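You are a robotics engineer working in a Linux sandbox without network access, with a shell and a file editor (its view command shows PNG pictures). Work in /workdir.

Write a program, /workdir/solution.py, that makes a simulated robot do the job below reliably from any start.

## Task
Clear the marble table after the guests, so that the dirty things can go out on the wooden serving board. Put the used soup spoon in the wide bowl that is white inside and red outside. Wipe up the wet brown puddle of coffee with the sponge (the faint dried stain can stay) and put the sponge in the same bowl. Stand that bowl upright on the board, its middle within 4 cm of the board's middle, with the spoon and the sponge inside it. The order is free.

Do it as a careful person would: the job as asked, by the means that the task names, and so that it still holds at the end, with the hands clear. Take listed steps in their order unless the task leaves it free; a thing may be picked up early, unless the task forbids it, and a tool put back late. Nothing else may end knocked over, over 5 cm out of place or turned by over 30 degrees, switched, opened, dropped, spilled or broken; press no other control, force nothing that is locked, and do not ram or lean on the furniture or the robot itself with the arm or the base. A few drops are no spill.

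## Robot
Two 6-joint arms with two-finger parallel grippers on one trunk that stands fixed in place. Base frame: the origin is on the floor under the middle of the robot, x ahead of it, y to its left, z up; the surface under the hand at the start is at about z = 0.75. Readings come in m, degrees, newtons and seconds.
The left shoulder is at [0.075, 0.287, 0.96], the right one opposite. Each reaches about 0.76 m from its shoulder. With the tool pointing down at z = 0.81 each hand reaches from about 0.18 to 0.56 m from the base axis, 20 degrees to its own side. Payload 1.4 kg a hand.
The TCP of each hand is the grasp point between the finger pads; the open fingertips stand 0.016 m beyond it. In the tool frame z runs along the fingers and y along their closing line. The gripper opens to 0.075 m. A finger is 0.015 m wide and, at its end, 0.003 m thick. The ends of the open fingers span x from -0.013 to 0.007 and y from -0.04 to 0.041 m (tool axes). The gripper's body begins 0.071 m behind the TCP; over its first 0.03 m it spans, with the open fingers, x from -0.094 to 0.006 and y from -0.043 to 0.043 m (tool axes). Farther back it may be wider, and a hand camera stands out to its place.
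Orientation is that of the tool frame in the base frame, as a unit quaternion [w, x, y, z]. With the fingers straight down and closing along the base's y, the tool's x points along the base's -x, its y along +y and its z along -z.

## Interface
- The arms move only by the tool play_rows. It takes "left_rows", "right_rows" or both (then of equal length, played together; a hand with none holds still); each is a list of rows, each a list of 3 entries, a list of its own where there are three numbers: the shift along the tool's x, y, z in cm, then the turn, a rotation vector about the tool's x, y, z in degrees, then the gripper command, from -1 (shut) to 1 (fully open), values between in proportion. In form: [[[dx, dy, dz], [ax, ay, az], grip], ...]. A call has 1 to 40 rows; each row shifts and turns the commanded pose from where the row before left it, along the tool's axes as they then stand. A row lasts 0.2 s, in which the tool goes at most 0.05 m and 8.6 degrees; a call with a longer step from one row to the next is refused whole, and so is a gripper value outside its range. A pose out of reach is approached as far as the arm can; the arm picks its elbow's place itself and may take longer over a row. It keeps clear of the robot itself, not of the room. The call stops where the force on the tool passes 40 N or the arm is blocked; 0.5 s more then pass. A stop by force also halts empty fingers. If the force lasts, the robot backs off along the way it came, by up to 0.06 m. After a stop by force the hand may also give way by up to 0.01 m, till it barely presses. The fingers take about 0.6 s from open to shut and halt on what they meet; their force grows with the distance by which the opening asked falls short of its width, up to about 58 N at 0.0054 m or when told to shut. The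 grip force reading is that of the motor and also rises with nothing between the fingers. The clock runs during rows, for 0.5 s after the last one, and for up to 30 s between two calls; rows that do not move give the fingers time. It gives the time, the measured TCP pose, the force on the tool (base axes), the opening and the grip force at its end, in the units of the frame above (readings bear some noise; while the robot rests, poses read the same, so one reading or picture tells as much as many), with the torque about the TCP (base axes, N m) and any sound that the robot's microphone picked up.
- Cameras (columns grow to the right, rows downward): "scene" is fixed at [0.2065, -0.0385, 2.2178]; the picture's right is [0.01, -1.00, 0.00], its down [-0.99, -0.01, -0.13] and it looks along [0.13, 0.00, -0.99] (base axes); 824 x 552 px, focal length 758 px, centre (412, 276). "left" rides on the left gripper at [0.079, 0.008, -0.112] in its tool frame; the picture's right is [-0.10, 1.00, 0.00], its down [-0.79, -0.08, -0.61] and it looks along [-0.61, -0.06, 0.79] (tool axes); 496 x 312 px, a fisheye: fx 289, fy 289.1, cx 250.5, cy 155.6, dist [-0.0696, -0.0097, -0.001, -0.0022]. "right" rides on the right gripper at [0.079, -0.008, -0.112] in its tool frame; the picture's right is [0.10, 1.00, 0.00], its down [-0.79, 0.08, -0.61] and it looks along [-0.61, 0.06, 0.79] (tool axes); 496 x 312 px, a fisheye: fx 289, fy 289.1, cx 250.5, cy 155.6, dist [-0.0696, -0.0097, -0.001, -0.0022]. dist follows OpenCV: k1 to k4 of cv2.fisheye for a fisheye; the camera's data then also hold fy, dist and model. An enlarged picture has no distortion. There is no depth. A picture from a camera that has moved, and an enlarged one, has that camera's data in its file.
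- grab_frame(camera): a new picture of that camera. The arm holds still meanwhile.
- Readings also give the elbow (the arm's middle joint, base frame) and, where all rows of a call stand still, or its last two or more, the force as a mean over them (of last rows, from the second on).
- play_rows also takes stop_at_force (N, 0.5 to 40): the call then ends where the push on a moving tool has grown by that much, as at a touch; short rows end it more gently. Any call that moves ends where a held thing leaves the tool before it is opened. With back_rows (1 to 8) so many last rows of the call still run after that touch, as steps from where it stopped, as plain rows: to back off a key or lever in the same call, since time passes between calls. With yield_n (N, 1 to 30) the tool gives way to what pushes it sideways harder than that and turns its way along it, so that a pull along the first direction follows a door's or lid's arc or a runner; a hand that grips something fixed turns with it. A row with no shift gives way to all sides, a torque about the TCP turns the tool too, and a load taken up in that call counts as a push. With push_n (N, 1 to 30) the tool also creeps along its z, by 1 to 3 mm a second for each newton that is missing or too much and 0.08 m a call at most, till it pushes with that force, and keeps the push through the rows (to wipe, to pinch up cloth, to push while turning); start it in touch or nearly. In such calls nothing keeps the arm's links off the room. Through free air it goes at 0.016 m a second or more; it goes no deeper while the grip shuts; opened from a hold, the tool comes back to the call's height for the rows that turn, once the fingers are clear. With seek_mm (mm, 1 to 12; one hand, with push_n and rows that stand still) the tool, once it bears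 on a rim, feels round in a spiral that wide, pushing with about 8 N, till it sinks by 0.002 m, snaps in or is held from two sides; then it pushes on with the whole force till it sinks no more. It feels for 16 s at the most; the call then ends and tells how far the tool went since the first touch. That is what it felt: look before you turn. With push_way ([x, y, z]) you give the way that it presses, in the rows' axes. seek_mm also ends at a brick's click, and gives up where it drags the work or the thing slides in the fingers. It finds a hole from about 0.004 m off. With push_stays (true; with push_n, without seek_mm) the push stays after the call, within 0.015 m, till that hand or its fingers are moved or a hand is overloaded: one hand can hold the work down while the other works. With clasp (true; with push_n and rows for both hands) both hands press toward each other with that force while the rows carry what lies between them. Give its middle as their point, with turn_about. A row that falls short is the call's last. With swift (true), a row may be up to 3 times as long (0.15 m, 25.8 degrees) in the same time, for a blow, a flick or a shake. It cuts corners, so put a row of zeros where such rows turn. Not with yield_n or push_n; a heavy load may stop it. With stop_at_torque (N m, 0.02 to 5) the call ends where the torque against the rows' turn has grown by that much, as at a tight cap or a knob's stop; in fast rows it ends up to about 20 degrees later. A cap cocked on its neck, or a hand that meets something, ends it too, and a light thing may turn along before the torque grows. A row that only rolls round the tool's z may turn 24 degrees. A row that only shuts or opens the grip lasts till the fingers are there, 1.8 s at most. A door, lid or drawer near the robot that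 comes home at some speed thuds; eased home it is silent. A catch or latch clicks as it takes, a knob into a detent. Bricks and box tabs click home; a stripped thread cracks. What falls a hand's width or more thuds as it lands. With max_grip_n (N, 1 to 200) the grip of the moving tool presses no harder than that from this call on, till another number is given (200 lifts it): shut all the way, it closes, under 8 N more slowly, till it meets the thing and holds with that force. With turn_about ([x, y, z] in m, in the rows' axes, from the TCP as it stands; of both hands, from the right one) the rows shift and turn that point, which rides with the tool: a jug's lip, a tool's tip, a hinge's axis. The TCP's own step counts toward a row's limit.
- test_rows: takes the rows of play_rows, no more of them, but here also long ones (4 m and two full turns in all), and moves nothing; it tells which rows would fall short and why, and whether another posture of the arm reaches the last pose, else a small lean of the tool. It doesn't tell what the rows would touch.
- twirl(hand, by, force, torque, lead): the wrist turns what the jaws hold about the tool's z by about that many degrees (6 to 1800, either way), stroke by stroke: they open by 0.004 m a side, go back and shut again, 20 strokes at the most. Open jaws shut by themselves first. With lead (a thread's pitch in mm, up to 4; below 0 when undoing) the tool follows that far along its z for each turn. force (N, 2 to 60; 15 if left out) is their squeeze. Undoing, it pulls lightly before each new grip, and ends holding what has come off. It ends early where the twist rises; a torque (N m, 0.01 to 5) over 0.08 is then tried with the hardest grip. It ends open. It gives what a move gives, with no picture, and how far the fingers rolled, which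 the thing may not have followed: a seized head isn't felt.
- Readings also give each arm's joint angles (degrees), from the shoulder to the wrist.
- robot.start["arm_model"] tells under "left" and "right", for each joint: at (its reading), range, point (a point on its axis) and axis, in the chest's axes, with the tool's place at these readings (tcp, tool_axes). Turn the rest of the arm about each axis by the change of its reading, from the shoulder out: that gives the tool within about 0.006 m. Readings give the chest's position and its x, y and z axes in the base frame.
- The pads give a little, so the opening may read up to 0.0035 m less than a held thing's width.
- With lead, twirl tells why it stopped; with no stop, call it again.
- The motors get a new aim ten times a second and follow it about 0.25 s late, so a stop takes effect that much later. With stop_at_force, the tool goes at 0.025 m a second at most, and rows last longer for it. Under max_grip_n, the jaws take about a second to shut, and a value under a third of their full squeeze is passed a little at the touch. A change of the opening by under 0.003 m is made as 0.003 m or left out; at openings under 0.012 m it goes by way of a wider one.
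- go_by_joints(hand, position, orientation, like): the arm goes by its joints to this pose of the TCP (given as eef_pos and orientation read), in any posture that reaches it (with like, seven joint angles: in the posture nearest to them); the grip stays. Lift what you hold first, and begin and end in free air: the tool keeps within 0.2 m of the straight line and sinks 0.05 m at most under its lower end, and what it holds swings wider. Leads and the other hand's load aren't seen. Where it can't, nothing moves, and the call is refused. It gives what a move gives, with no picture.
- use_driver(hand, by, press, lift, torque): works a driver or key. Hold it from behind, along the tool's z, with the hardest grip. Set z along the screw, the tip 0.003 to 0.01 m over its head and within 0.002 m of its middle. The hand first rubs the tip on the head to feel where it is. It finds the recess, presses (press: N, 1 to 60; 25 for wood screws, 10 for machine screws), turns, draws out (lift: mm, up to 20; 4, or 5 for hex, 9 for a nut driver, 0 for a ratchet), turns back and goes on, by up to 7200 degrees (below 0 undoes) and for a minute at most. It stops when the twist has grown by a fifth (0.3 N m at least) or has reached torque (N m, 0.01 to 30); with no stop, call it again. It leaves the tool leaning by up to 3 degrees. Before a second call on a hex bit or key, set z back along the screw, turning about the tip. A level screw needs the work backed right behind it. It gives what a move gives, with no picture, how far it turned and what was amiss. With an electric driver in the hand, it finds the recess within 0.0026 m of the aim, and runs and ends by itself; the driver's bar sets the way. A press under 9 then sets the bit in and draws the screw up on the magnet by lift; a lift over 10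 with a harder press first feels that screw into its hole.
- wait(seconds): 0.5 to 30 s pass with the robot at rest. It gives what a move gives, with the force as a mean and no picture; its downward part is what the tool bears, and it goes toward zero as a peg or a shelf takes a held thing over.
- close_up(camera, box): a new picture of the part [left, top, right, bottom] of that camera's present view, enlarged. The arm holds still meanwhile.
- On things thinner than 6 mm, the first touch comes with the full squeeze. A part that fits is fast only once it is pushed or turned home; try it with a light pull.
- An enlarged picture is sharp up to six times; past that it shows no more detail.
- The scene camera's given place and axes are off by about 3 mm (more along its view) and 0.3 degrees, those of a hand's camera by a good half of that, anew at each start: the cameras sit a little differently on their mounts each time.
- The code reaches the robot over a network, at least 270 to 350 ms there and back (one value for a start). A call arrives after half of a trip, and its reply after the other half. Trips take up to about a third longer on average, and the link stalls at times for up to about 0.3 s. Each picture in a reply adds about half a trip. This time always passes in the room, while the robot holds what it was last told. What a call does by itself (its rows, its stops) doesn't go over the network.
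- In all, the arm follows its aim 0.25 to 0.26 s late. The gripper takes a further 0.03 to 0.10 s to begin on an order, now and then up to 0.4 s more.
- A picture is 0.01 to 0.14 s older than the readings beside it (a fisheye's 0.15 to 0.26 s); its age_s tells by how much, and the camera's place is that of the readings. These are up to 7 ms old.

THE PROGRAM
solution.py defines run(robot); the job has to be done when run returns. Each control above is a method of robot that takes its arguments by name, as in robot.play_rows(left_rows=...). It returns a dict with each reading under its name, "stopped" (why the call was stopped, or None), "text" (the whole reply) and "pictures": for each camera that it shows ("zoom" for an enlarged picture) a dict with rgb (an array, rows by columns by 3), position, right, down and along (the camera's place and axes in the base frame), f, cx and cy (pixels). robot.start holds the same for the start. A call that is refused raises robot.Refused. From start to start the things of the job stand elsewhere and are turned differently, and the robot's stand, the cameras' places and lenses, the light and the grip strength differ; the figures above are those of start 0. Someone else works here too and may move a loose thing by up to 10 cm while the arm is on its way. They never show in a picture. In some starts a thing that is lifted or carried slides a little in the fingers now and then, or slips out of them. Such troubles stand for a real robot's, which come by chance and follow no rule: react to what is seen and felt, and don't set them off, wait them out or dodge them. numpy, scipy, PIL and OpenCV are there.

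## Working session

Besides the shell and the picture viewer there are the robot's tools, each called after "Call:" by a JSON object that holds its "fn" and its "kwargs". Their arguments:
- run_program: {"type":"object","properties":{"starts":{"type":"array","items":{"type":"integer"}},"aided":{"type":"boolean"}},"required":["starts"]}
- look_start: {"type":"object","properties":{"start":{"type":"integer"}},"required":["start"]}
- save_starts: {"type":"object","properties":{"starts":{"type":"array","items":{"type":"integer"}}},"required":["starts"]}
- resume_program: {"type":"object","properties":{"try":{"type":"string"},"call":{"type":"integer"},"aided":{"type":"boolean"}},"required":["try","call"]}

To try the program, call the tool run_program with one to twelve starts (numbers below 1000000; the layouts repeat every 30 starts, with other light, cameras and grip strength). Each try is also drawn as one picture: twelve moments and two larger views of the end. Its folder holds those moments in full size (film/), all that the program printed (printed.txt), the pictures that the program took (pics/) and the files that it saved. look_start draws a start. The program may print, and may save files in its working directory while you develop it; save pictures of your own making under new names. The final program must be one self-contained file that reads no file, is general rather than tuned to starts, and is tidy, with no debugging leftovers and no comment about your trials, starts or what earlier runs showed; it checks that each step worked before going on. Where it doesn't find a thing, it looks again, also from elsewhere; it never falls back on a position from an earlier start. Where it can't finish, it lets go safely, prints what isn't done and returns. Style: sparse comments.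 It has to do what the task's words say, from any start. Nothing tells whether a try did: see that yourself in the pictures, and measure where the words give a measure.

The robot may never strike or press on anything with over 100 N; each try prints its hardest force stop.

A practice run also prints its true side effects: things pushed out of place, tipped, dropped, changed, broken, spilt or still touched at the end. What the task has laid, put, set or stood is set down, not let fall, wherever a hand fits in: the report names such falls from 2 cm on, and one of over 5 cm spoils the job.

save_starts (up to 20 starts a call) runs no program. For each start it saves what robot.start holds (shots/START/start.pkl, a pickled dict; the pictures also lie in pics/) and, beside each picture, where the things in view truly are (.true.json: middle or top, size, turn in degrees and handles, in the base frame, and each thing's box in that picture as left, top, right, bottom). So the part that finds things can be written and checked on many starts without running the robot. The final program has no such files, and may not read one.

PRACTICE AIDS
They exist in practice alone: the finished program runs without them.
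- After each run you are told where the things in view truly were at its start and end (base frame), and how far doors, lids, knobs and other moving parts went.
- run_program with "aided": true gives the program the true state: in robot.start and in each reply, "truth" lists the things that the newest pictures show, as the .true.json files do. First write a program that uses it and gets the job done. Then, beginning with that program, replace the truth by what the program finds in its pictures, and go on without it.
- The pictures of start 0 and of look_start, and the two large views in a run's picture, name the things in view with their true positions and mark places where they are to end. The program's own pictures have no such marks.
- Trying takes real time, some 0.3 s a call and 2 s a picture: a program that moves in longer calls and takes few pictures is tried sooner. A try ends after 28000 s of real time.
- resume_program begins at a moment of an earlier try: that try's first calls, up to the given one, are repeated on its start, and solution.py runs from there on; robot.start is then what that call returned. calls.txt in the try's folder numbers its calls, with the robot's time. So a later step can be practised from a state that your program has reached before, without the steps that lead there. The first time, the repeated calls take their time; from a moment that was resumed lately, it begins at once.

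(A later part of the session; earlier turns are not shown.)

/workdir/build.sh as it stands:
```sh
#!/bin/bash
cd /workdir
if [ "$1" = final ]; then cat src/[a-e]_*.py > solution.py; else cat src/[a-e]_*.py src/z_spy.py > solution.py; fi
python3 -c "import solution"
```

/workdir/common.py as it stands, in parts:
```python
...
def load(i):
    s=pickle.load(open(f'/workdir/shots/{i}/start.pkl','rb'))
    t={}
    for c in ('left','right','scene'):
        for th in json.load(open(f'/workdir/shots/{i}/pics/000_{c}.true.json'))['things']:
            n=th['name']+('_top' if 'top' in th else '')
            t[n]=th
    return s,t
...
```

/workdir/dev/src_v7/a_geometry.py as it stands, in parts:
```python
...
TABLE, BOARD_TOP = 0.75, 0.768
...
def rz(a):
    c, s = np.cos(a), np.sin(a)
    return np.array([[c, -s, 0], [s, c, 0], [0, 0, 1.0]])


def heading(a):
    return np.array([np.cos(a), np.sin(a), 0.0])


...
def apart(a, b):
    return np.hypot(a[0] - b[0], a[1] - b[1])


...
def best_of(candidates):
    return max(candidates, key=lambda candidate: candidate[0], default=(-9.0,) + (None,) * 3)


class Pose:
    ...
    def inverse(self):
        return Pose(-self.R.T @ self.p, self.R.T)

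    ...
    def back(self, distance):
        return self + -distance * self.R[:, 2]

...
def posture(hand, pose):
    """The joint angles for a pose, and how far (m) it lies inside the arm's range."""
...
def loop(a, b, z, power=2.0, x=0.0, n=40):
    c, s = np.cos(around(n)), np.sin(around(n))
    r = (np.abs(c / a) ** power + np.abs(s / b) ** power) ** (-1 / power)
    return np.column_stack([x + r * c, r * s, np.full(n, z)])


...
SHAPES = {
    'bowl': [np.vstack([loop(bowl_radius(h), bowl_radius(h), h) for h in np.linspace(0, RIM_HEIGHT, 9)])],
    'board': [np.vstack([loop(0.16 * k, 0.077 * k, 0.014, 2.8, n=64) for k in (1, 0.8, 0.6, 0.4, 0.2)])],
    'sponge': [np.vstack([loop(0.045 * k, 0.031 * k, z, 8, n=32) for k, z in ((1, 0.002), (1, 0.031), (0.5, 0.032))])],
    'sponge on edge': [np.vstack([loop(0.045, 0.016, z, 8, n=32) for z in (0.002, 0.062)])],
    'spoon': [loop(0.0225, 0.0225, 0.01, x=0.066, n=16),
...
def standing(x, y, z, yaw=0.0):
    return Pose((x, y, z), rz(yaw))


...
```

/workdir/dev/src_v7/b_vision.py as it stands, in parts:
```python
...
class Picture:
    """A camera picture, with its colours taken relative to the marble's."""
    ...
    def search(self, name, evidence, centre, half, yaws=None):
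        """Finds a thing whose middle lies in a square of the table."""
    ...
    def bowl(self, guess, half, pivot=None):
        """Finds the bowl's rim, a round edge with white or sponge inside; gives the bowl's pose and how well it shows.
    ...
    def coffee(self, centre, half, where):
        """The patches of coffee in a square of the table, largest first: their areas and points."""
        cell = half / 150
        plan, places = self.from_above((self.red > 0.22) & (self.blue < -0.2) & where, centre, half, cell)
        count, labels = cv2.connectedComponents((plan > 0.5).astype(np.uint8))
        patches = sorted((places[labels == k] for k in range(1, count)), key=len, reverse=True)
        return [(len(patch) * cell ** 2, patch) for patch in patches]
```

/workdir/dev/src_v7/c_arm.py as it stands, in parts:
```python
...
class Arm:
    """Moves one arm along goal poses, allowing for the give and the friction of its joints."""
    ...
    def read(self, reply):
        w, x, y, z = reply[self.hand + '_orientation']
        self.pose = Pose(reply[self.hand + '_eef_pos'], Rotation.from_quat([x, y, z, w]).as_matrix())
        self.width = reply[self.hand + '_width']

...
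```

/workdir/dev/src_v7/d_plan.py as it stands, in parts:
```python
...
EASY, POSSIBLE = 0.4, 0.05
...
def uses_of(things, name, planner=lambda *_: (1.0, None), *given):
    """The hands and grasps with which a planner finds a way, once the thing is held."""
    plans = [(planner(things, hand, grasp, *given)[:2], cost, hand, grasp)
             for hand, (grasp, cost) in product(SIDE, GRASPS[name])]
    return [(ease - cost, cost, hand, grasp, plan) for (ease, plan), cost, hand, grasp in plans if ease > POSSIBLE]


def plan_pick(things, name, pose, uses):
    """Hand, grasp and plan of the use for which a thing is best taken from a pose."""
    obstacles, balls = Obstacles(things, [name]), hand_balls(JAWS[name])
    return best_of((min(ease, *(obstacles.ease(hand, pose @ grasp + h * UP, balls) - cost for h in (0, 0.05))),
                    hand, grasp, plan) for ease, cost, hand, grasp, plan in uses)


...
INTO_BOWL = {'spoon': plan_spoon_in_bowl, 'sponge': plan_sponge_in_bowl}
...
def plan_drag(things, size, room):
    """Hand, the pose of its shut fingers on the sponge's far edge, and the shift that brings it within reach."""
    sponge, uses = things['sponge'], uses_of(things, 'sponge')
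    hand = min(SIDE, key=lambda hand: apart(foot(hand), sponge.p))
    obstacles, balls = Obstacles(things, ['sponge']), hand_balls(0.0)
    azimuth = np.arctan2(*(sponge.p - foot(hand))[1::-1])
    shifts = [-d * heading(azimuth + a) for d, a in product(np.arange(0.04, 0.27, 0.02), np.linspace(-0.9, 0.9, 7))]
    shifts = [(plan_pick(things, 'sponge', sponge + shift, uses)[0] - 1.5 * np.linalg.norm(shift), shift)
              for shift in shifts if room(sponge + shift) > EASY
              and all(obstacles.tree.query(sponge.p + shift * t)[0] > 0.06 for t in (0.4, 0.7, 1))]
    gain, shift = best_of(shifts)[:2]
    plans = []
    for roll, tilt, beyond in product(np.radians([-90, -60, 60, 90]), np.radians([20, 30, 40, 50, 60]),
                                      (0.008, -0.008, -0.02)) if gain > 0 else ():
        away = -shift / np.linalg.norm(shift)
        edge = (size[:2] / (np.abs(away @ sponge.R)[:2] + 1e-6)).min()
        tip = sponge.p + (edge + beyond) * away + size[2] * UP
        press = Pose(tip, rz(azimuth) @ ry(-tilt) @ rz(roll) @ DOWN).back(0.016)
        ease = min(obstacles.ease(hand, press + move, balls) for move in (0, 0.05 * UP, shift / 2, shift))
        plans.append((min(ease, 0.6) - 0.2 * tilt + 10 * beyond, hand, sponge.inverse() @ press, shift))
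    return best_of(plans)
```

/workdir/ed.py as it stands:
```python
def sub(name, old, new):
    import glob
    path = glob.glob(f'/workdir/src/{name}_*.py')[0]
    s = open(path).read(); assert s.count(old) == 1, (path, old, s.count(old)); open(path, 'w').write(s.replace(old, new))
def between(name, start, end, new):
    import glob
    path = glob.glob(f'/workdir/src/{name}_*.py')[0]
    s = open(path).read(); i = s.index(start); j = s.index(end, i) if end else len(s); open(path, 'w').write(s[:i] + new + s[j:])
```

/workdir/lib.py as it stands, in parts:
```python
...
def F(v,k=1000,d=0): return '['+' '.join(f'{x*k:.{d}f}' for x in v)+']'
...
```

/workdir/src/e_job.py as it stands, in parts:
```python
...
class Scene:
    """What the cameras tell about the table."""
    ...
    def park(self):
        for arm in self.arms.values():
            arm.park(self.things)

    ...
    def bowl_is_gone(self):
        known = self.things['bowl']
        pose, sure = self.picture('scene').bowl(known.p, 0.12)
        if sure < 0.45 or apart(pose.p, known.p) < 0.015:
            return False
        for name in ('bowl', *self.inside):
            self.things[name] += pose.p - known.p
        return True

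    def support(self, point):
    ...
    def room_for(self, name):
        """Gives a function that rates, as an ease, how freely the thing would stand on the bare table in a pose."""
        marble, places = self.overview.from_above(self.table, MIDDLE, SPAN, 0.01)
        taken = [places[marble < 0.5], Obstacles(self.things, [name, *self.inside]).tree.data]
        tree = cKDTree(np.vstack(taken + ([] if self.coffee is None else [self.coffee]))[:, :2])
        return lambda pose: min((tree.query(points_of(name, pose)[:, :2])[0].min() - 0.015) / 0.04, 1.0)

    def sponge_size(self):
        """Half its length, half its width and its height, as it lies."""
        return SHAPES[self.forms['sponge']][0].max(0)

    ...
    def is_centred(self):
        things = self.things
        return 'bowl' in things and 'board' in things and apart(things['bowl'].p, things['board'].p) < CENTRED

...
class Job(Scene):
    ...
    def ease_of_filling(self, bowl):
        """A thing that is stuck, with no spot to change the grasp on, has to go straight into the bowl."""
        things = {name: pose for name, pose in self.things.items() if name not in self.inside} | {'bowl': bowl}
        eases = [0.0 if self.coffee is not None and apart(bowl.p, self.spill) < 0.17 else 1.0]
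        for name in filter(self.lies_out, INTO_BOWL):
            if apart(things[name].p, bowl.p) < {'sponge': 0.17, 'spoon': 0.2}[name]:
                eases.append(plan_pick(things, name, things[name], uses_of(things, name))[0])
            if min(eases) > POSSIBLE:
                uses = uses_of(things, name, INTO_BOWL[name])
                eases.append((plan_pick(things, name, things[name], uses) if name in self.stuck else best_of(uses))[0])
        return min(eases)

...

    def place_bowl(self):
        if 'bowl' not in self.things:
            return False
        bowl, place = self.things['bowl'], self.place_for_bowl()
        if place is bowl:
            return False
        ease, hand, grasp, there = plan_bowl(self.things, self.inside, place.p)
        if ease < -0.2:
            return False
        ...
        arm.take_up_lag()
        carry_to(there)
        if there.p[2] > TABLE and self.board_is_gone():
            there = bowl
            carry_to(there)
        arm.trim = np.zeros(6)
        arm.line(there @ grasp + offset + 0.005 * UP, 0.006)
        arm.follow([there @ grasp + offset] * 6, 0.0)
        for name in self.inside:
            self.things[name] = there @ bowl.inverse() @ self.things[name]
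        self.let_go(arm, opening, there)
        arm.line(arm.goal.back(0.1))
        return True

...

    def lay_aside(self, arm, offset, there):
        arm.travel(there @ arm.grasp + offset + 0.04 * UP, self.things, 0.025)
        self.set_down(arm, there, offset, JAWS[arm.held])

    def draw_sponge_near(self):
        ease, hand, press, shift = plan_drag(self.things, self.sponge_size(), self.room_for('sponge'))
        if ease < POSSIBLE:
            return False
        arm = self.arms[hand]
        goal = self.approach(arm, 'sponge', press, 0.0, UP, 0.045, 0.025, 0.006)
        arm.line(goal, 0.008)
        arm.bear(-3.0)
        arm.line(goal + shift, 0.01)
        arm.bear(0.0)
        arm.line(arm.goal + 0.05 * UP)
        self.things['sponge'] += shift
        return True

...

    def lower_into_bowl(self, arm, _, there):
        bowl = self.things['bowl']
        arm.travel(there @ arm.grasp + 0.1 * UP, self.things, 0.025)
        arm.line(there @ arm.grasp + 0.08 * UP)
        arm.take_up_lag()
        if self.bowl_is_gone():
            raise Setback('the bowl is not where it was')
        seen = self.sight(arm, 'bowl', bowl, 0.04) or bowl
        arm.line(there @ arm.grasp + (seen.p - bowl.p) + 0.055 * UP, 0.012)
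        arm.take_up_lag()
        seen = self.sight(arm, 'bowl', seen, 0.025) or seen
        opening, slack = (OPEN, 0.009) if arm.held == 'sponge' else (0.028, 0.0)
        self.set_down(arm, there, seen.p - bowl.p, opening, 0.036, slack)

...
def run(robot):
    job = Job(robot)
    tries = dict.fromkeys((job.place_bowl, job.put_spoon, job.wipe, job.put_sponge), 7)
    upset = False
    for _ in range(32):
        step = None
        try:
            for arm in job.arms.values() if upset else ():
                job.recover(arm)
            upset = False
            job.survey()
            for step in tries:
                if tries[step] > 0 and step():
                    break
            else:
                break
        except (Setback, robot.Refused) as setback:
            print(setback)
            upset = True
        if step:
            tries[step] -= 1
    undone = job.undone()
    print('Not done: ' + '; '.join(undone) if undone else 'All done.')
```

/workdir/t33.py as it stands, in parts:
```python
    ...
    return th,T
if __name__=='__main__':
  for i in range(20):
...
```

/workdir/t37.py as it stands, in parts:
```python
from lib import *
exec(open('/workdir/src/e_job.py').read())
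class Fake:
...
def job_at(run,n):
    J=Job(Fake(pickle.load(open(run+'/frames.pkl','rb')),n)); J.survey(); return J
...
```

```bash
cd /workdir && cat common.py | head -30 && cat > t41.py <<'E'
from lib import *
import io, contextlib
exec(open('/workdir/src/e_job.py').read())
from t33 import things_of
from common import load
def base(i):
    """things, overview, table, coffee of a layout from an earlier run's frames"""
    from t37 import job_at
    for run in sorted(glob.glob('runs/05[67]_*')+glob.glob('runs/04[57]_*'),reverse=True):
        if int(run.split('start')[1])%30==i:
            fr=pickle.load(open(run+'/frames.pkl','rb'))
            try: J=job_at(run,0)
            except Exception as e: continue
            J.overview.cam=dict(J.overview.cam)
            return dict(things={k:(v.p,v.R) for k,v in J.things.items()},cam=J.overview.cam,table=J.table,coffee=J.coffee[::10],spill=J.spill,start={k:v for k,v in fr[0]['last'].items() if k!='truth'})
if __name__=='__main__':
    import t37
    t37.Arm.park=lambda *a:None
    pickle.dump([base(i) for i in range(20)],open('bases.pkl','wb'))
E
python3 t41.py && cat > t42.py <<'E'
from lib import *
import io, contextlib
exec(open('/workdir/src/e_job.py').read())
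B=pickle.load(open('bases.pkl','rb'))
class R:
    class Refused(Exception): pass
def play(A,rows,poses,options):
    A.pose=A.goal; 
    A.width=max(A.opening,0.008)
    m=min(posture(A.hand,p)[1] for p in poses)
    if m<-0.004: LOG.append(f'short{m:.3f}')
Arm.play=play
Arm.touch_down=lambda A,goal,above,below:(A.line(goal),A.goal)[1]
def survey(J):
    J.park()
    if J.overview is None:
        J.overview=Picture(CUR['cam']); J.table=CUR['table']; J.spill=CUR['spill']; J.coffee=CUR['coffee']; J.things=dict(TH); J.forms={'sponge':'sponge','spoon':'spoon','board':'board'}
    th=J.things
    J.inside={n for n in INTO_BOWL if th[n].p[2]>th['bowl'].p[2]+.02}
    th['bowl']=standing(*th['bowl'].p)
    if LATE and LATE[0]==len(STEPS): disturb(J,LATE[1]); LATE.clear()
Scene.survey=survey
Scene.sight=lambda J,arm,name,expected,*a:expected
Scene.bowl_is_gone=Scene.board_is_gone=lambda J:False
Scene.sponge_at_jaws=lambda J,arm:np.zeros(1,bool)
def note(name):
    f=getattr(Job,name)
    def g(J,*a,**k):
        out=f(J,*a,**k)
        if out is not False: STEPS.append(name[:5]+(':'+J.last if name=='lay_aside' else ''))
        if name=='rub': J.coffee=None
        return out
    setattr(Job,name,g)
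_take=Job.take
def take(J,name,*a,**k): J.last=name[:4]; return _take(J,name,*a,**k)
Job.take=take
for n in ('place_bowl','lay_aside','draw_sponge_near','lower_into_bowl','rub'): note(n)
def disturb(J,name):
    if name in J.inside or name=='board' and J.is_centred(): return
    coffee,J.coffee=J.coffee,None
    room=J.room_for(name); J.coffee=coffee
    for _ in range(50):
        s=rng.uniform(.05,.1)*heading(rng.uniform(0,7)); p=J.things[name]; q=Pose(p.p+s,rz(rng.uniform(-.3,.3))@p.R)
        if room(q)>-0.3:
            J.things[name]=q
            if name=='bowl':
                for n in J.inside: J.things[n]+=s
            LOG.append(f'{name}->{F(q.p[:2])}@{len(STEPS)}'); return
def trial(seed):
    global CUR,TH,LOG,STEPS,LATE,rng
    rng=np.random.default_rng(seed); CUR=B[seed%20]; LOG=[]; STEPS=[]
    TH={k:Pose(*v) for k,v in CUR['things'].items()}
    for k in ('spoon','sponge'): 
        if k=='sponge': TH[k]=Pose(TH[k].p,rz(rng.uniform(0,7)))
    name=['bowl','spoon','sponge','board'][seed//20%4]; LATE=[rng.choice([0,0,1,2]) if name!='bowl' else 0,name]
    r=R(); r.start=CUR['start']; out=io.StringIO(); t=time.time()
    with contextlib.redirect_stdout(out): run(r)
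    msg=out.getvalue().strip().replace('\n','; ')
    return msg,f'{seed} L{seed%20} {time.time()-t:.0f}s {" ".join(LOG[:4])} | {" ".join(STEPS)} | {msg[:260]}'
if __name__=='__main__':
    for seed in range(int(sys.argv[1]),int(sys.argv[2])):
        msg,line=trial(seed); print('ok ' if msg=='All done.' else 'BAD',line,flush=True)
E
(timeout 550 python3 t42.py 0 80 > /tmp/a.txt 2>&1 & timeout 550 python3 t42.py 80 160 > /tmp/b.txt 2>&1; wait); cat /tmp/a.txt /tmp/b.txt | wc -l; head -20 /tmp/a.txt; grep -hv '^ok' /tmp/a.txt /tmp/b.txt
```

```text
import pickle, json, numpy as np, cv2
def load(i):
    s=pickle.load(open(f'/workdir/shots/{i}/start.pkl','rb'))
    t={}
    for c in ('left','right','scene'):
        for th in json.load(open(f'/workdir/shots/{i}/pics/000_{c}.true.json'))['things']:
            n=th['name']+('_top' if 'top' in th else '')
            t[n]=th
    return s,t
def project(p,P):
    d=np.asarray(P,float)-p['position']
    x,y,z=d@p['right'],d@p['down'],d@p['along']
    if p.get('model')=='fisheye':
        r=np.hypot(x,y)+1e-9; th=np.arctan2(r,z); k=p['dist']
        td=th*(1+k[0]*th**2+k[1]*th**4+k[2]*th**6+k[3]*th**8)
        return np.stack([p['cx']+p['f']*td*x/r,p['cy']+p['fy']*td*y/r],-1)
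    return np.stack([p['cx']+p['f']*x/z,p['cy']+p['f']*y/z],-1)
def ortho(p,z=0.75,x0=0.0,x1=0.95,y0=-0.6,y1=0.6,res=0.002):
    xs=np.arange(x1,x0,-res); ys=np.arange(y1,y0,-res)
    X,Y=np.meshgrid(xs,ys,indexing='ij')
    uv=project(p,np.stack([X,Y,np.full_like(X,z)],-1)).astype(np.float32)
    return cv2.remap(p['rgb'],uv[...,0],uv[...,1],cv2.INTER_LINEAR)
160
ok  0 L0 6s bowl->[653 14]@0 | place lower draw_ lay_a:spon rub lower | All done.
ok  1 L1 6s bowl->[682 89]@0 | place lower draw_ lay_a:spon rub lower | All done.
ok  2 L2 6s bowl->[610 -20]@0 | place lower draw_ lay_a:spon rub lower | All done.
ok  3 L3 6s bowl->[622 9]@0 | place lower lay_a:spon rub lower | All done.
ok  4 L4 6s bowl->[678 26]@0 | place lower draw_ lay_a:spon rub lower | All done.
ok  5 L5 5s bowl->[573 -15]@0 | place lower lay_a:spon rub lower | All done.
ok  6 L6 7s bowl->[443 116]@0 | place lower place lay_a:spon rub lower | All done.
ok  7 L7 8s bowl->[612 -47]@0 | place lay_a:spoo lower lay_a:spon rub lower | All done.
ok  8 L8 6s bowl->[515 64]@0 | place lay_a:spoo lower lay_a:spon rub lower | All done.
ok  9 L9 6s bowl->[623 -11]@0 | place lower draw_ lay_a:spon rub lower | All done.
ok  10 L10 7s bowl->[551 -114]@0 | place lower draw_ lay_a:spon lay_a:spon rub lower | All done.
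ok  11 L11 5s bowl->[556 -34]@0 | place lower lay_a:spon rub lower | All done.
ok  12 L12 5s bowl->[568 114]@0 | lower lay_a:spon rub lower place | All done.
ok  13 L13 8s bowl->[676 -51]@0 | place lay_a:spoo lower lay_a:spon rub lower | All done.
ok  14 L14 5s bowl->[550 -133]@0 | place lower lay_a:spon rub lower | All done.
ok  15 L15 5s bowl->[594 89]@0 | place lower draw_ lay_a:spon rub lower | All done.
ok  16 L16 5s bowl->[607 84]@0 | place lower draw_ lay_a:spon rub lower | All done.
ok  17 L17 7s bowl->[538 -34]@0 | place lower draw_ lay_a:spon rub lower | All done.
ok  18 L18 5s bowl->[488 -67]@0 | place lower lay_a:spon rub lower | All done.
ok  19 L19 7s bowl->[549 153]@0 | place lower lay_a:spon rub lower | All done.
BAD 50 L10 5s sponge->[767 7]@1 | place lower | Not done: wipe up the puddle; put the sponge in the bowl
BAD 56 L16 4s sponge->[771 141]@0 | place lower | Not done: wipe up the puddle; put the sponge in the bowl
BAD 66 L6 4s board->[694 -112]@0 | lower place lay_a:spon rub | Not done: put the sponge in the bowl
BAD 72 L12 5s board->[770 -77]@1 | lower lay_a:spon rub lower | Not done: stand the bowl on the middle of the board
BAD 92 L12 4s bowl->[502 54]@0 | lower lower place | Not done: wipe up the puddle
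```

```bash
cd /workdir && cat > t43.py <<'E'
from t42 import *
import t42
for i,b in enumerate(B):
    th={k:Pose(*v) for k,v in b['things'].items()}
    d=lambda p:min(apart(p,(.075,.287*s)) for s in (1,-1))
    print(i,*[f'{k}{F(th[k].p[:2])} {d(th[k].p):.2f}' for k in ('bowl','board','sponge','spoon')],'spill',F(b['spill'][:2]),f'{apart(b["spill"],th["bowl"].p):.2f} {apart(b["spill"],th["board"].p):.2f}')
E
python3 t43.py; cat > t44.py <<'E'
import t42
from t42 import *
f=Job.ease_of_filling
def g(J,b):
    e=f(J,b); print('   fill',F(b.p),round(e,2),J.stuck,file=sys.stderr); return e
Job.ease_of_filling=g
def wrapf(n):
    h=getattr(t42,n)
    def k(*a):
        o=h(*a)
        if sys._getframe(1).f_code.co_name in ('place_bowl','draw_sponge_near') or sys._getframe(2).f_code.co_name=='use' and sys._getframe(1).f_code.co_name!='spot_for': print(n,a[1] if n=='plan_pick' else '',round(o[0],2),o[1],[(round(float(u[0]),2),u[2][0]) for u in a[3]] if n=='plan_pick' and len(a[3])<16 else '',file=sys.stderr)
        return o
    setattr(t42,n,k)
for n in ('plan_bowl','plan_pick','plan_drag'): wrapf(n)
s=Job.spot_for
def s2(J,*a):
    o=s(J,*a); print('spot',a[:2],round(o[0],2),o[1] and F(o[1].p),file=sys.stderr); return o
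Job.spot_for=s2
print(trial(int(sys.argv[1]))[1])
E
python3 t44.py 66 2>&1 | cut -c1-200; python3 t44.py 92 2>&1 | cut -c1-200
```

```text
0 bowl[592 -4] 0.59 board[514 -214] 0.44 sponge[672 185] 0.61 spoon[299 31] 0.34 spill [424 176] 0.25 0.40
1 bowl[630 6] 0.62 board[447 -249] 0.37 sponge[690 266] 0.62 spoon[352 30] 0.38 spill [430 221] 0.29 0.47
2 bowl[556 16] 0.55 board[530 -267] 0.46 sponge[631 206] 0.56 spoon[315 -29] 0.35 spill [380 216] 0.27 0.51
3 bowl[574 48] 0.55 board[408 -248] 0.33 sponge[577 221] 0.51 spoon[355 75] 0.35 spill [423 222] 0.23 0.47
4 bowl[614 -14] 0.60 board[518 -310] 0.44 sponge[655 252] 0.58 spoon[295 3] 0.36 spill [431 163] 0.25 0.48
5 bowl[654 26] 0.64 board[548 -218] 0.48 sponge[634 245] 0.56 spoon[332 76] 0.33 spill [428 219] 0.30 0.45
6 bowl[500 80] 0.47 board[625 -173] 0.56 sponge[525 305] 0.45 spoon[342 -38] 0.37 spill [327 136] 0.18 0.43
7 bowl[550 24] 0.54 board[408 -205] 0.34 sponge[531 215] 0.46 spoon[408 24] 0.42 spill [376 219] 0.26 0.42
8 bowl[576 -14] 0.57 board[515 -241] 0.44 sponge[619 204] 0.55 spoon[398 12] 0.42 spill [479 175] 0.21 0.42
9 bowl[538 -22] 0.53 board[396 -258] 0.32 sponge[652 154] 0.59 spoon[389 -8] 0.42 spill [427 165] 0.22 0.43
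10 bowl[498 -86] 0.47 board[405 -332] 0.33 sponge[701 -32] 0.68 spoon[357 84] 0.35 spill [565 101] 0.20 0.46
11 bowl[592 32] 0.58 board[527 -249] 0.45 sponge[612 342] 0.54 spoon[338 32] 0.37 spill [435 222] 0.25 0.48
12 bowl[544 20] 0.54 board[727 -121] 0.67 sponge[472 281] 0.40 spoon[397 -98] 0.37 spill [323 132] 0.25 0.48
13 bowl[600 2] 0.60 board[442 -250] 0.37 sponge[596 303] 0.52 spoon[379 64] 0.38 spill [377 223] 0.31 0.48
14 bowl[536 -66] 0.51 board[530 -346] 0.46 sponge[549 221] 0.48 spoon[299 35] 0.34 spill [423 124] 0.22 0.48
15 bowl[662 28] 0.64 board[549 -202] 0.48 sponge[641 265] 0.57 spoon[351 5] 0.39 spill [475 122] 0.21 0.33
16 bowl[550 40] 0.54 board[541 -239] 0.47 sponge[737 234] 0.66 spoon[358 44] 0.37 spill [471 222] 0.20 0.47
17 bowl[580 6] 0.58 board[388 -216] 0.32 sponge[692 224] 0.62 spoon[323 63] 0.33 spill [424 225] 0.27 0.44
18 bowl[556 4] 0.56 board[576 -237] 0.50 sponge[537 186] 0.47 spoon[324 -42] 0.35 spill [380 170] 0.24 0.45
19 bowl[582 62] 0.55 board[384 -176] 0.33 sponge[557 306] 0.48 spoon[317 44] 0.34 spill [378 213] 0.25 0.39
   fill [694 -112 768] -9.0 set()
   fill [500 80 750] 0.92 set()
plan_pick spoon 1.0 right 
plan_pick spoon 0.92 left [(0.32, 'l'), (0.92, 'l'), (0.78, 'l'), (0.92, 'l'), (0.93, 'l'), (0.07, 'r'), (0.27, 'r'), (0.04, 'r'), (0.42, 'r')]
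   fill [694 -112 768] 0.61 set()
plan_bowl  0.93 right 
   fill [694 -112 768] 0.61 set()
plan_pick sponge 0.94 left 
plan_pick sponge 0.87 left [(0.94, 'l'), (0.95, 'l'), (0.87, 'l'), (0.78, 'l'), (0.94, 'l'), (0.97, 'l'), (0.84, 'l'), (0.75, 'l'), (0.07, 'r'), (0.82, 'r'), (0.1, 'r'), (0.86, 'r')]
spot ('sponge', 'left') -9.0 None
   fill [694 -112 768] 0.61 set()
plan_pick sponge 0.94 left 
plan_pick sponge -2.28 right [(0.02, 'r'), (0.02, 'r')]
66 L6 5s board->[694 -112]@0 | lower place lay_a:spon rub | Not done: put the sponge in the bowl
   fill [727 -121 768] -9.0 set()
   fill [502 54 750] 0.92 set()
plan_pick spoon 1.0 right 
plan_pick spoon 0.64 left [(0.32, 'l'), (0.52, 'l'), (0.64, 'l'), (0.92, 'l'), (0.93, 'l'), (0.07, 'r'), (0.46, 'r'), (0.39, 'r'), (0.58, 'r')]
   fill [727 -121 768] 0.03 set()
   fill [502 54 750] 0.92 set()
plan_pick sponge 1.0 left 
plan_pick sponge -9.0 None []
plan_pick sponge 1.0 left 
plan_pick sponge 0.67 left [(0.17, 'l'), (0.63, 'l'), (0.65, 'l'), (0.67, 'l'), (0.17, 'l'), (0.63, 'l'), (0.65, 'l'), (0.67, 'l'), (0.48, 'r'), (0.57, 'r'), (0.66, 'r'), (0.48, 'r'), (0.57, 'r'), (0.
   fill [727 -121 768] 1.0 set()
plan_bowl  0.55 right 
   fill [727 -121 768] 1.0 set()
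92 L12 4s bowl->[502 54]@0 | lower lower place | Not done: wipe up the puddle
```

```bash
cd /workdir && python3 - <<'E'
from ed import *
between('e', "        things = {name: pose for name, pose in self.things.items() if name not in self.inside}", "        for name in filter(self.lies_out, INTO_BOWL):", '''        things, eases = self.with_bowl_at(bowl), [1.0]
        if self.coffee is not None and apart(bowl.p, self.spill) < 0.26:
            eases.append(best_of(uses_of(things, 'sponge', plan_wipe, self.coffee))[0])
''')
sub('e', """        for name in ('bowl', *self.inside):
            self.things[name] += pose.p - known.p
        return True
""", """        self.things = self.with_bowl_at(known + (pose.p - known.p))
        return True

    def with_bowl_at(self, bowl):
        \"\"\"The things as they would stand with the bowl, and what is in it, in another pose.\"\"\"
        move = bowl @ self.things['bowl'].inverse()
        return self.things | {name: move @ self.things[name] for name in ('bowl', *self.inside)}
""")
sub('e', """        for name in self.inside:
            self.things[name] = there @ bowl.inverse() @ self.things[name]
""", """        self.things = self.with_bowl_at(there)
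""")
E
grep -n "things = self.things\|things, \|= self.things$" src/e_job.py | head -30; sed -n '/def bowl(self/,/def handle/p' src/b_vision.py | grep -n "tilt\|Pose"; cat > t45.py <<'E'
from t42 import *
b=B[16]; J=Job.__new__(Job); J.overview=Picture(b['cam']); J.table=b['table']; J.coffee=None; J.inside=set(); J.forms={'sponge':'sponge'}
for az in (10,-10,-25):
  for d in (.66,.68,.70,.71,.72,.73,.74):
    out=[]
    for yaw in (0,45,90,135):
        J.things={'sponge':standing(*(np.array([.075,.287,TABLE])+d*heading(np.radians(az))),np.radians(yaw))}
        out.append(round(float(plan_drag(J.things,J.sponge_size(),J.room_for('sponge'))[0]),2))
    print(az,d,out)
E
python3 t45.py
```

```text
17:        self.things, self.forms, self.inside = {}, {}, set()
40:        self.things, self.inside = {}, set()
52:            patches = [patch for area, patch in close.coffee(self.spill, 0.12, ~close.covered(self.things, 12))
58:        things = self.things
63:            self.find_board(picture, table & ~picture.covered(things, 3))
67:            if self.find(picture, name, table & ~picture.covered(things, 3, 'board')):
70:            area, patch = best_of(picture.coffee(MIDDLE, SPAN, table & ~picture.covered(things, 3)))[:2]
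153:        taken = [places[marble < 0.5], Obstacles(self.things, [name, *self.inside]).tree.data]
165:        things = self.things
248:        things, eases = self.with_bowl_at(bowl), [1.0]
250:            eases.append(best_of(uses_of(things, 'sponge', plan_wipe, self.coffee))[0])
253:                eases.append(plan_pick(things, name, things[name], uses_of(things, name))[0])
255:                uses = uses_of(things, name, INTO_BOWL[name])
256:                eases.append((plan_pick(things, name, things[name], uses) if name in self.stuck else best_of(uses))[0])
277:        ease, hand, grasp, there = plan_bowl(self.things, self.inside, place.p)
334:        obstacles, balls = Obstacles(self.things, [name]), holding(name, grasp, JAWS[name])
339:                retake = plan_pick(self.things, name, there, uses)[0]
345:        arm.travel(there @ arm.grasp + offset + 0.04 * UP, self.things, 0.025)
349:        ease, hand, press, shift = plan_drag(self.things, self.sponge_size(), self.room_for('sponge'))
364:        things = self.things
365:        plain, direct = (plan_pick(things, name, things[name], each) for each in (uses_of(things, name), uses))
384:        arm.travel(there @ arm.grasp + 0.1 * UP, self.things, 0.025)
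398:        arm.travel(corners[0] + 0.04 * UP, self.things, 0.025)
407:        uses = self.ways_into_bowl('sponge') or uses_of(self.things, 'sponge')
411:        return uses_of(self.things, name, INTO_BOWL[name]) if 'bowl' in self.things else []
419:        return self.use('sponge', uses_of(self.things, 'sponge', plan_wipe, self.coffee), self.rub, clearance=0.009)
432:                arm.travel(arm.source + 0.04 * UP, self.things, 0.025)
4:        With a pivot, the camera may be off in height and tilted about that point."""
19:            tilt = rx(0.1 * error[0]) @ ry(0.1 * error[1])
20:            centre = pivot + tilt @ (rim - pivot) + 0.018 * error[2] * UP
21:            plan, places = self.from_above(colours, centre, half + 0.11, cell, tilt)
27:            pose = Pose(places[score.argmax()], tilt).back(RIM_HEIGHT)
10 0.66 [0.47, 0.47, 0.47, 0.47]
10 0.68 [0.3, 0.31, 0.47, 0.31]
10 0.7 [-0.01, 0.19, 0.2, 0.16]
10 0.71 [-0.22, -0.06, 0.09, -0.09]
10 0.72 [-2.15, -0.31, -0.14, -0.33]
10 0.73 [-2.16, -2.17, -0.41, -2.15]
10 0.74 [-2.17, -2.18, -2.15, -2.16]
-10 0.66 [0.41, 0.47, 0.47, 0.31]
-10 0.68 [0.19, 0.31, 0.31, 0.15]
-10 0.7 [-0.21, 0.08, 0.19, -0.34]
-10 0.71 [-2.15, -0.03, -0.03, -2.15]
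-10 0.72 [-2.16, -2.15, -0.27, -2.16]
-10 0.73 [-2.16, -2.15, -2.15, -2.17]
-10 0.74 [-2.17, -2.18, -2.16, -2.18]
-25 0.66 [0.47, 0.47, 0.47, 0.47]
-25 0.68 [0.39, 0.19, 0.47, 0.43]
-25 0.7 [0.19, -0.06, 0.31, 0.19]
-25 0.71 [-0.24, -0.21, 0.14, 0.15]
-25 0.72 [-0.4, -0.39, 0.1, -0.07]
-25 0.73 [-2.15, -2.15, -0.19, -0.23]
-25 0.74 [-2.16, -2.15, -0.35, -0.36]
```

```bash
cd /workdir && python3 - <<'E'
from ed import *
sub('e', "self.with_bowl_at(known + (pose.p - known.p))", "self.with_bowl_at(pose)")
E
cat > t46.py <<'E'
from t42 import *
for i,b in enumerate(B):
    J=Job.__new__(Job); J.overview=Picture(b['cam']); J.table=b['table']; J.coffee=b['coffee']; J.inside=set(); J.forms={'sponge':'sponge'}
    J.things={k:Pose(*v) for k,v in b['things'].items()}; J.things['bowl']=standing(*J.things['board'].p); del J.things['spoon']
    if plan_pick(J.things,'sponge',J.things['sponge'],uses_of(J.things,'sponge'))[0]>EASY: continue
    e,h,press,shift=plan_drag(J.things,J.sponge_size(),J.room_for('sponge')); P=J.things['sponge']@press
    tip=P.back(-.016).p-J.things['sponge'].p
    print(i,round(e,2),h,'tilt',round(np.degrees(np.arccos(-P.R[2,2]))),'tip',F(tip),'shift',F(shift),'margin',round(posture(h,P)[1],3))
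E
python3 t46.py; python3 - <<'E'
from ed import *
sub('d', """np.radians([20, 30, 40, 50, 60]),
                                      (0.008, -0.008, -0.02)) if gain > 0 else ():""", """np.radians(range(20, 71, 10)),
                                      (0.008, -0.008, -0.02, -0.032)) if gain > 0 else ():""")
sub('d', "plans.append((min(ease, 0.6) - 0.2 * tilt + 10 * beyond, hand,", "plans.append((min(ease, 0.6) * (1 - 0.3 * tilt + 12 * beyond), hand,")
E
python3 t46.py; python3 t45.py
```

```text
0 0.51 left tilt 50 tip [47 -25 32] shift [-53 28 -0] margin 0.056
1 0.51 left tilt 50 tip [48 12 32] shift [-136 -34 -0] margin 0.053
2 0.58 left tilt 30 tip [44 -7 32] shift [-118 20 -0] margin 0.037
4 0.54 left tilt 40 tip [50 29 32] shift [-87 -50 -0] margin 0.056
9 0.54 left tilt 40 tip [35 -21 32] shift [-69 41 -0] margin 0.049
10 0.24 right tilt 60 tip [36 15 32] shift [-111 -46 -0] margin 0.021
11 0.58 left tilt 30 tip [46 37 32] shift [-31 -25 -0] margin 0.06
15 0.58 left tilt 30 tip [40 -15 32] shift [-37 14 -0] margin 0.036
16 0.47 left tilt 60 tip [45 -4 32] shift [-159 16 -0] margin 0.029
17 0.51 left tilt 50 tip [62 -7 32] shift [-79 10 -0] margin 0.032
0 0.5 left tilt 50 tip [47 -25 32] shift [-53 28 -0] margin 0.056
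1 0.5 left tilt 50 tip [48 12 32] shift [-136 -34 -0] margin 0.053
2 0.56 left tilt 30 tip [44 -7 32] shift [-118 20 -0] margin 0.037
4 0.53 left tilt 40 tip [50 29 32] shift [-87 -50 -0] margin 0.056
9 0.53 left tilt 40 tip [35 -21 32] shift [-69 41 -0] margin 0.049
10 0.34 right tilt 70 tip [50 21 32] shift [-111 -46 -0] margin 0.019
11 0.56 left tilt 30 tip [46 37 32] shift [-31 -25 -0] margin 0.06
15 0.56 left tilt 30 tip [40 -15 32] shift [-37 14 -0] margin 0.036
16 0.47 left tilt 60 tip [45 -4 32] shift [-159 16 -0] margin 0.029
17 0.5 left tilt 50 tip [62 -7 32] shift [-79 10 -0] margin 0.032
10 0.66 [0.47, 0.47, 0.47, 0.47]
10 0.68 [0.38, 0.44, 0.47, 0.44]
10 0.7 [0.24, 0.32, 0.32, 0.32]
10 0.71 [0.2, 0.24, 0.28, 0.24]
10 0.72 [0.13, 0.17, 0.23, 0.16]
10 0.73 [0.07, 0.03, 0.15, 0.11]
10 0.74 [0.01, -0.5, 0.09, 0.05]
-10 0.66 [0.44, 0.47, 0.47, 0.44]
-10 0.68 [0.32, 0.44, 0.44, 0.32]
-10 0.7 [0.21, 0.28, 0.32, 0.15]
-10 0.71 [0.14, 0.24, 0.24, 0.11]
-10 0.72 [0.08, 0.15, 0.18, 0.05]
-10 0.73 [0.04, 0.12, 0.13, -0.5]
-10 0.74 [-0.5, -0.5, 0.07, -0.5]
-25 0.66 [0.47, 0.47, 0.47, 0.47]
-25 0.68 [0.44, 0.32, 0.47, 0.44]
-25 0.7 [0.38, 0.24, 0.44, 0.32]
-25 0.71 [0.19, 0.21, 0.31, 0.31]
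-25 0.72 [0.15, 0.15, 0.32, 0.26]
-25 0.73 [0.14, 0.13, 0.22, 0.2]
-25 0.74 [0.08, 0.09, 0.15, 0.15]
```

```bash
cd /workdir && python3 - <<'E'
s=open('t42.py').read()
s=s.replace("""    r=R(); r.start""","""    if seed>=1000:
        CUR=dict(CUR); J=Job.__new__(Job); J.overview=Picture(CUR['cam']); J.table=CUR['table']; J.inside=set(); J.things=TH
        d=lambda p:min(apart(p,(.075,.287*s)) for s in (1,-1))
        for _ in range(2):
          for k in TH:
            J.coffee=CUR['coffee']; room=J.room_for(k)
            for _ in range(30):
                p=TH[k]; q=Pose(p.p+rng.uniform(0,.06)*heading(rng.uniform(0,7)),rz(rng.uniform(-1,1)*{'bowl':0,'board':.3}.get(k,3))@p.R)
                if room(q)>.1 and d(q.p)<.69 and q.p[0]>.28 and (k!='bowl' or apart(q.p,CUR['spill'])>.17): TH[k]=q; break
          J.coffee=None; room=J.room_for('none') ; SHAPES['none']=[loop(.04,.04,0)]
          for _ in range(30):
                s=rng.uniform(0,.05)*heading(rng.uniform(0,7)); q=standing(*(CUR['spill']+s))
                if room(q)>.5 and apart(q.p,TH['bowl'].p)>.17: CUR['spill']=q.p; CUR['coffee']=CUR['coffee']+s; break
          del SHAPES['none']
        LOG.append(' '.join(f'{k[:4]}{F(v.p[:2])}' for k,v in TH.items())+'spill'+F(CUR['spill'][:2]))
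        name=['bowl','spoon'][seed//20%2]; LATE=[rng.choice([0,1]) if name!='bowl' else 0,name]
    r=R(); r.start""")
open('t42.py','w').write(s)
E
for s in 50 56 66 72 92; do python3 t42.py $s $((s+1)); done; (timeout 530 python3 t42.py 1000 1080 > /tmp/a.txt 2>&1 & timeout 530 python3 t42.py 1080 1160 > /tmp/b.txt 2>&1; wait); cat /tmp/a.txt /tmp/b.txt | wc -l; grep -hv '^ok' /tmp/a.txt /tmp/b.txt; cat /tmp/a.txt /tmp/b.txt | cut -d'|' -f2 | sort | uniq -c | sort -rn; grep -h short /tmp/a.txt /tmp/b.txt | head
```

```text
BAD 50 L10 4s sponge->[767 7]@1 | place lower | Not done: wipe up the puddle; put the sponge in the bowl
ok  56 L16 6s sponge->[771 141]@0 | place lower draw_ lay_a:spon rub lower | All done.
ok  66 L6 9s board->[694 -112]@0 | place lower lay_a:spon rub lower place | All done.
BAD 72 L12 6s board->[770 -77]@1 | lower lay_a:spon rub lower | Not done: stand the bowl on the middle of the board
ok  92 L12 10s bowl->[502 54]@0 | place lower lay_a:spon rub lower place | All done.
160
BAD 1012 L12 3s bowl[545 29] boar[698 -121] spon[470 235] spoo[380 -83]spill[238 135] bowl->[592 57]@0 | lower lower place | Not done: wipe up the puddle
BAD 1035 L15 27s bowl[674 44] boar[509 -182] spon[672 271] spoo[412 -7]spill[521 144] spoon->[444 -79]@0 | place draw_ lay_a:spon rub place place lower | Not done: put the spoon in the bowl
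BAD 1044 L4 4s bowl[662 -23] boar[551 -296] spon[618 273] spoo[369 24]spill[446 144] bowl->[746 11]@0 | lay_a:spon rub | Not done: put the spoon in the bowl; put the sponge in the bowl; stand the bowl on the middle of the board
BAD 1121 L1 5s bowl[655 52] boar[447 -249] spon[707 231] spoo[402 -3]spill[460 217] bowl->[744 16]@0 | draw_ lay_a:spon rub | Not done: put the spoon in the bowl; put the sponge in the bowl; stand the bowl on the middle of the board
     52  place lower draw_ lay_a:spon rub lower 
     46  place lower lay_a:spon rub lower 
     22  place lay_a:spoo lower lay_a:spon rub lower 
     16  place lay_a:spoo lower draw_ lay_a:spon rub lower 
      6  lower lay_a:spon rub lower place 
      4  place lay_a:spoo lower draw_ lay_a:spon lay_a:spon rub lower 
      2  place lower lay_a:spon rub lower place 
      2  place lower draw_ lay_a:spon lay_a:spon rub lower 
      2  lower place lay_a:spon rub lower 
      1  place draw_ lay_a:spon rub place place lower 
      1  lower lower place 
      1  lay_a:spoo lower place lay_a:spon rub lower 
      1  lay_a:spoo lower place lay_a:spon lay_a:spon rub lower 
      1  lay_a:spoo lower lay_a:spon rub lower place 
      1  lay_a:spoo lower lay_a:spon lay_a:spon rub lower place 
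      1  lay_a:spon rub 
      1  draw_ lay_a:spon rub 
```

```bash
cd /workdir && python3 - <<'E'
import glob,re,numpy as np
seen=set()
for run in sorted(glob.glob('runs/*_start*')):
    try: t=open(run+'/printed.txt').read()
    except: continue
    m=re.search(r'^the (\w+) is not where it was',t,re.M)
    if not m: continue
    n=m[1]; pre=re.findall(n+r'\[(-?\d+) (-?\d+) (-?\d+)\]',t[:m.start()]); post=re.findall(n+r'\[(-?\d+) (-?\d+) (-?\d+)\]',t[m.start():m.start()+1500])
    if not pre: continue
    a=np.array(pre[0],float)[:2]; b=np.array(pre[-1],float)[:2]
    d=lambda p:min(np.hypot(p[0]-75,p[1]-287*s) for s in (1,-1))
    key=(run.split('start')[1],n,tuple((b//15)))
    if key in seen or np.linalg.norm(a-b)<20 or np.linalg.norm(a-b)>130: continue
    seen.add(key); print(run[5:],n,a,b,round(np.linalg.norm(a-b)),'dir',round(np.degrees(np.arctan2(*(b-a)[::-1]))),'reach',round(d(a)),round(d(b)))
E
python3 t44.py 1035 2>&1 | cut -c1-200 | grep -v "fill.* -[0-9.]* " | head -50
```

```text
015_start1 spoon [352.  27.] [351. -47.] 74 dir -91 reach 380 366
017_start1 spoon [352.  27.] [326. -33.] 65 dir -113 reach 380 357
018_start12 bowl [545.  28.] [613.  63.] 76 dir 27 reach 537 583
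018_start13 spoon [381.  59.] [451.  14.] 83 dir -33 reach 382 465
018_start6 bowl [499.  83.] [431. 143.] 91 dir 139 reach 471 384
018_start8 bowl [576. -19.] [626. -24.] 50 dir -6 reach 568 611
020_start33 bowl [579.  45.] [642.   9.] 73 dir -30 reach 559 631
020_start36 spoon [339. -37.] [295.  16.] 69 dir 130 reach 364 349
020_start42 spoon [399. -92.] [ 455. -150.] 81 dir -46 reach 378 404
020_start8 bowl [576. -19.] [574.  40.] 59 dir 92 reach 568 557
022_start102 spoon [399. -92.] [473. -41.] 90 dir 35 reach 378 468
022_start14 spoon [305.  29.] [338. -29.] 67 dir -60 reach 346 368
022_start62 spoon [313. -25.] [373. -46.] 64 dir -19 reach 354 383
022_start64 bowl [613.  -9.] [605.  87.] 96 dir 95 reach 606 566
045_start127 bowl [553.  24.] [587. -39.] 72 dir -62 reach 546 569
045_start128 bowl [576. -19.] [511.  35.] 85 dir 140 reach 568 504
045_start129 bowl [540. -20.] [602. -55.] 71 dir -29 reach 536 576
045_start130 spoon [358.  82.] [312.  21.] 76 dir -127 reach 349 356
047_start133 spoon [381.  59.] [319. 113.] 82 dir 139 reach 382 300
047_start159 spoon [391.  -6.] [451. -33.] 66 dir -24 reach 423 454
056_start156 spoon [339. -37.] [393. -64.] 60 dir -27 reach 364 388
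056_start192 spoon [399. -92.] [448. -62.] 57 dir 31 reach 378 436
057_start169 spoon [318.  50.] [352. -13.] 72 dir -62 reach 339 390
057_start181 spoon [352.  27.] [359. 121.] 94 dir 86 reach 380 329
057_start182 bowl [555.  19.] [472.  -9.] 88 dir -161 reach 550 485
057_start184 bowl [613.  -9.] [562.  11.] 55 dir 159 reach 606 560
plan_bowl  0.92 left 
plan_pick spoon -0.6 left 
plan_pick spoon -1.21 right [(0.32, 'r'), (0.92, 'r'), (0.88, 'r'), (0.92, 'r'), (0.93, 'r')]
plan_pick sponge -2.11 left 
plan_pick sponge -2.12 left [(0.15, 'l'), (0.92, 'l'), (0.87, 'l'), (0.17, 'l'), (0.93, 'l'), (0.87, 'l')]
plan_drag  0.51 left 
plan_pick spoon -0.6 left 
plan_pick spoon -1.21 right [(0.32, 'r'), (0.92, 'r'), (0.88, 'r'), (0.92, 'r'), (0.93, 'r')]
plan_pick sponge 0.88 left 
plan_pick sponge 0.87 left [(0.15, 'l'), (0.92, 'l'), (0.87, 'l'), (0.17, 'l'), (0.93, 'l'), (0.87, 'l')]
spot ('sponge', 'left') 0.85 [410 60 750]
   fill [580 50 750] 0.1 set()
   fill [580 100 750] 0.62 set()
plan_bowl  0.95 right 
   fill [580 100 750] 0.62 set()
plan_pick spoon 0.1 right 
plan_pick spoon -2.11 left [(0.06, 'l'), (0.07, 'l'), (0.62, 'l'), (0.61, 'l'), (0.58, 'l')]
spot ('spoon', 'right') -9.0 None
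plan_bowl  0.95 right 
plan_pick spoon -0.6 left 
plan_pick spoon -1.21 right [(0.32, 'r'), (0.92, 'r'), (0.88, 'r'), (0.92, 'r'), (0.93, 'r')]
plan_pick sponge 1.0 left 
plan_pick sponge 0.94 right [(0.57, 'l'), (0.57, 'l'), (0.78, 'r'), (0.92, 'r'), (0.94, 'r'), (0.88, 'r'), (0.78, 'r'), (0.92, 'r'), (0.94, 'r'), (0.88, 'r')]
   fill [530 50 750] 0.01 {'spoon'}
plan_pick spoon -0.6 left 
plan_pick spoon -1.21 right [(0.32, 'r'), (0.92, 'r'), (0.88, 'r'), (0.92, 'r'), (0.93, 'r')]
1035 L15 30s bowl[674 44] boar[509 -182] spon[672 271] spoo[412 -7]spill[521 144] spoon->[444 -79]@0 | place draw_ lay_a:spon rub place place lower | Not done: put the spoon in the bowl
```

```bash
cd /workdir && python3 - <<'E'
s=open('t42.py').read()
s=s.replace("""    if seed>=1000:""","""    if 400<=seed<1000: LATE=[int(seed%20!=12 and seed%20!=6),'spoon']
    if seed>=1000:""")
open('t42.py','w').write(s)
E
(timeout 560 python3 t42.py 400 490 > /tmp/a.txt 2>&1 & timeout 560 python3 t42.py 490 580 > /tmp/b.txt 2>&1; wait); cat /tmp/a.txt /tmp/b.txt | wc -l; grep -hv '^ok' /tmp/a.txt /tmp/b.txt; cat /tmp/a.txt /tmp/b.txt | cut -d'|' -f2 | sort | uniq -c | sort -rn; grep -h short /tmp/a.txt /tmp/b.txt | head
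```

```text
166
     51  place lower draw_ lay_a:spon rub lower 
     43  place lower lay_a:spon rub lower 
     24  place lay_a:spoo lower draw_ lay_a:spon rub lower 
     22  place lay_a:spoo lower lay_a:spon rub lower 
      8  place lower draw_ lay_a:spon lay_a:spon rub lower 
      6  place lower place lay_a:spon rub lower 
      5  lower lay_a:spon rub lower place 
      3  lay_a:spoo lower lay_a:spon rub lower place 
      2  place lay_a:spoo lower place lay_a:spon rub lower 
      1  place lower lay_a:spon rub lower place 
      1  place lay_a:spoo lower draw_ lay_a:spon lay_a:spon rub lower 
```

```bash
cd /workdir && ./build.sh && awk 'length>120{print FILENAME": "FNR}' src/[a-e]*.py; rm -rf dev/src_v7; cp -r src dev/src_v7
```

```text
(no output)
```

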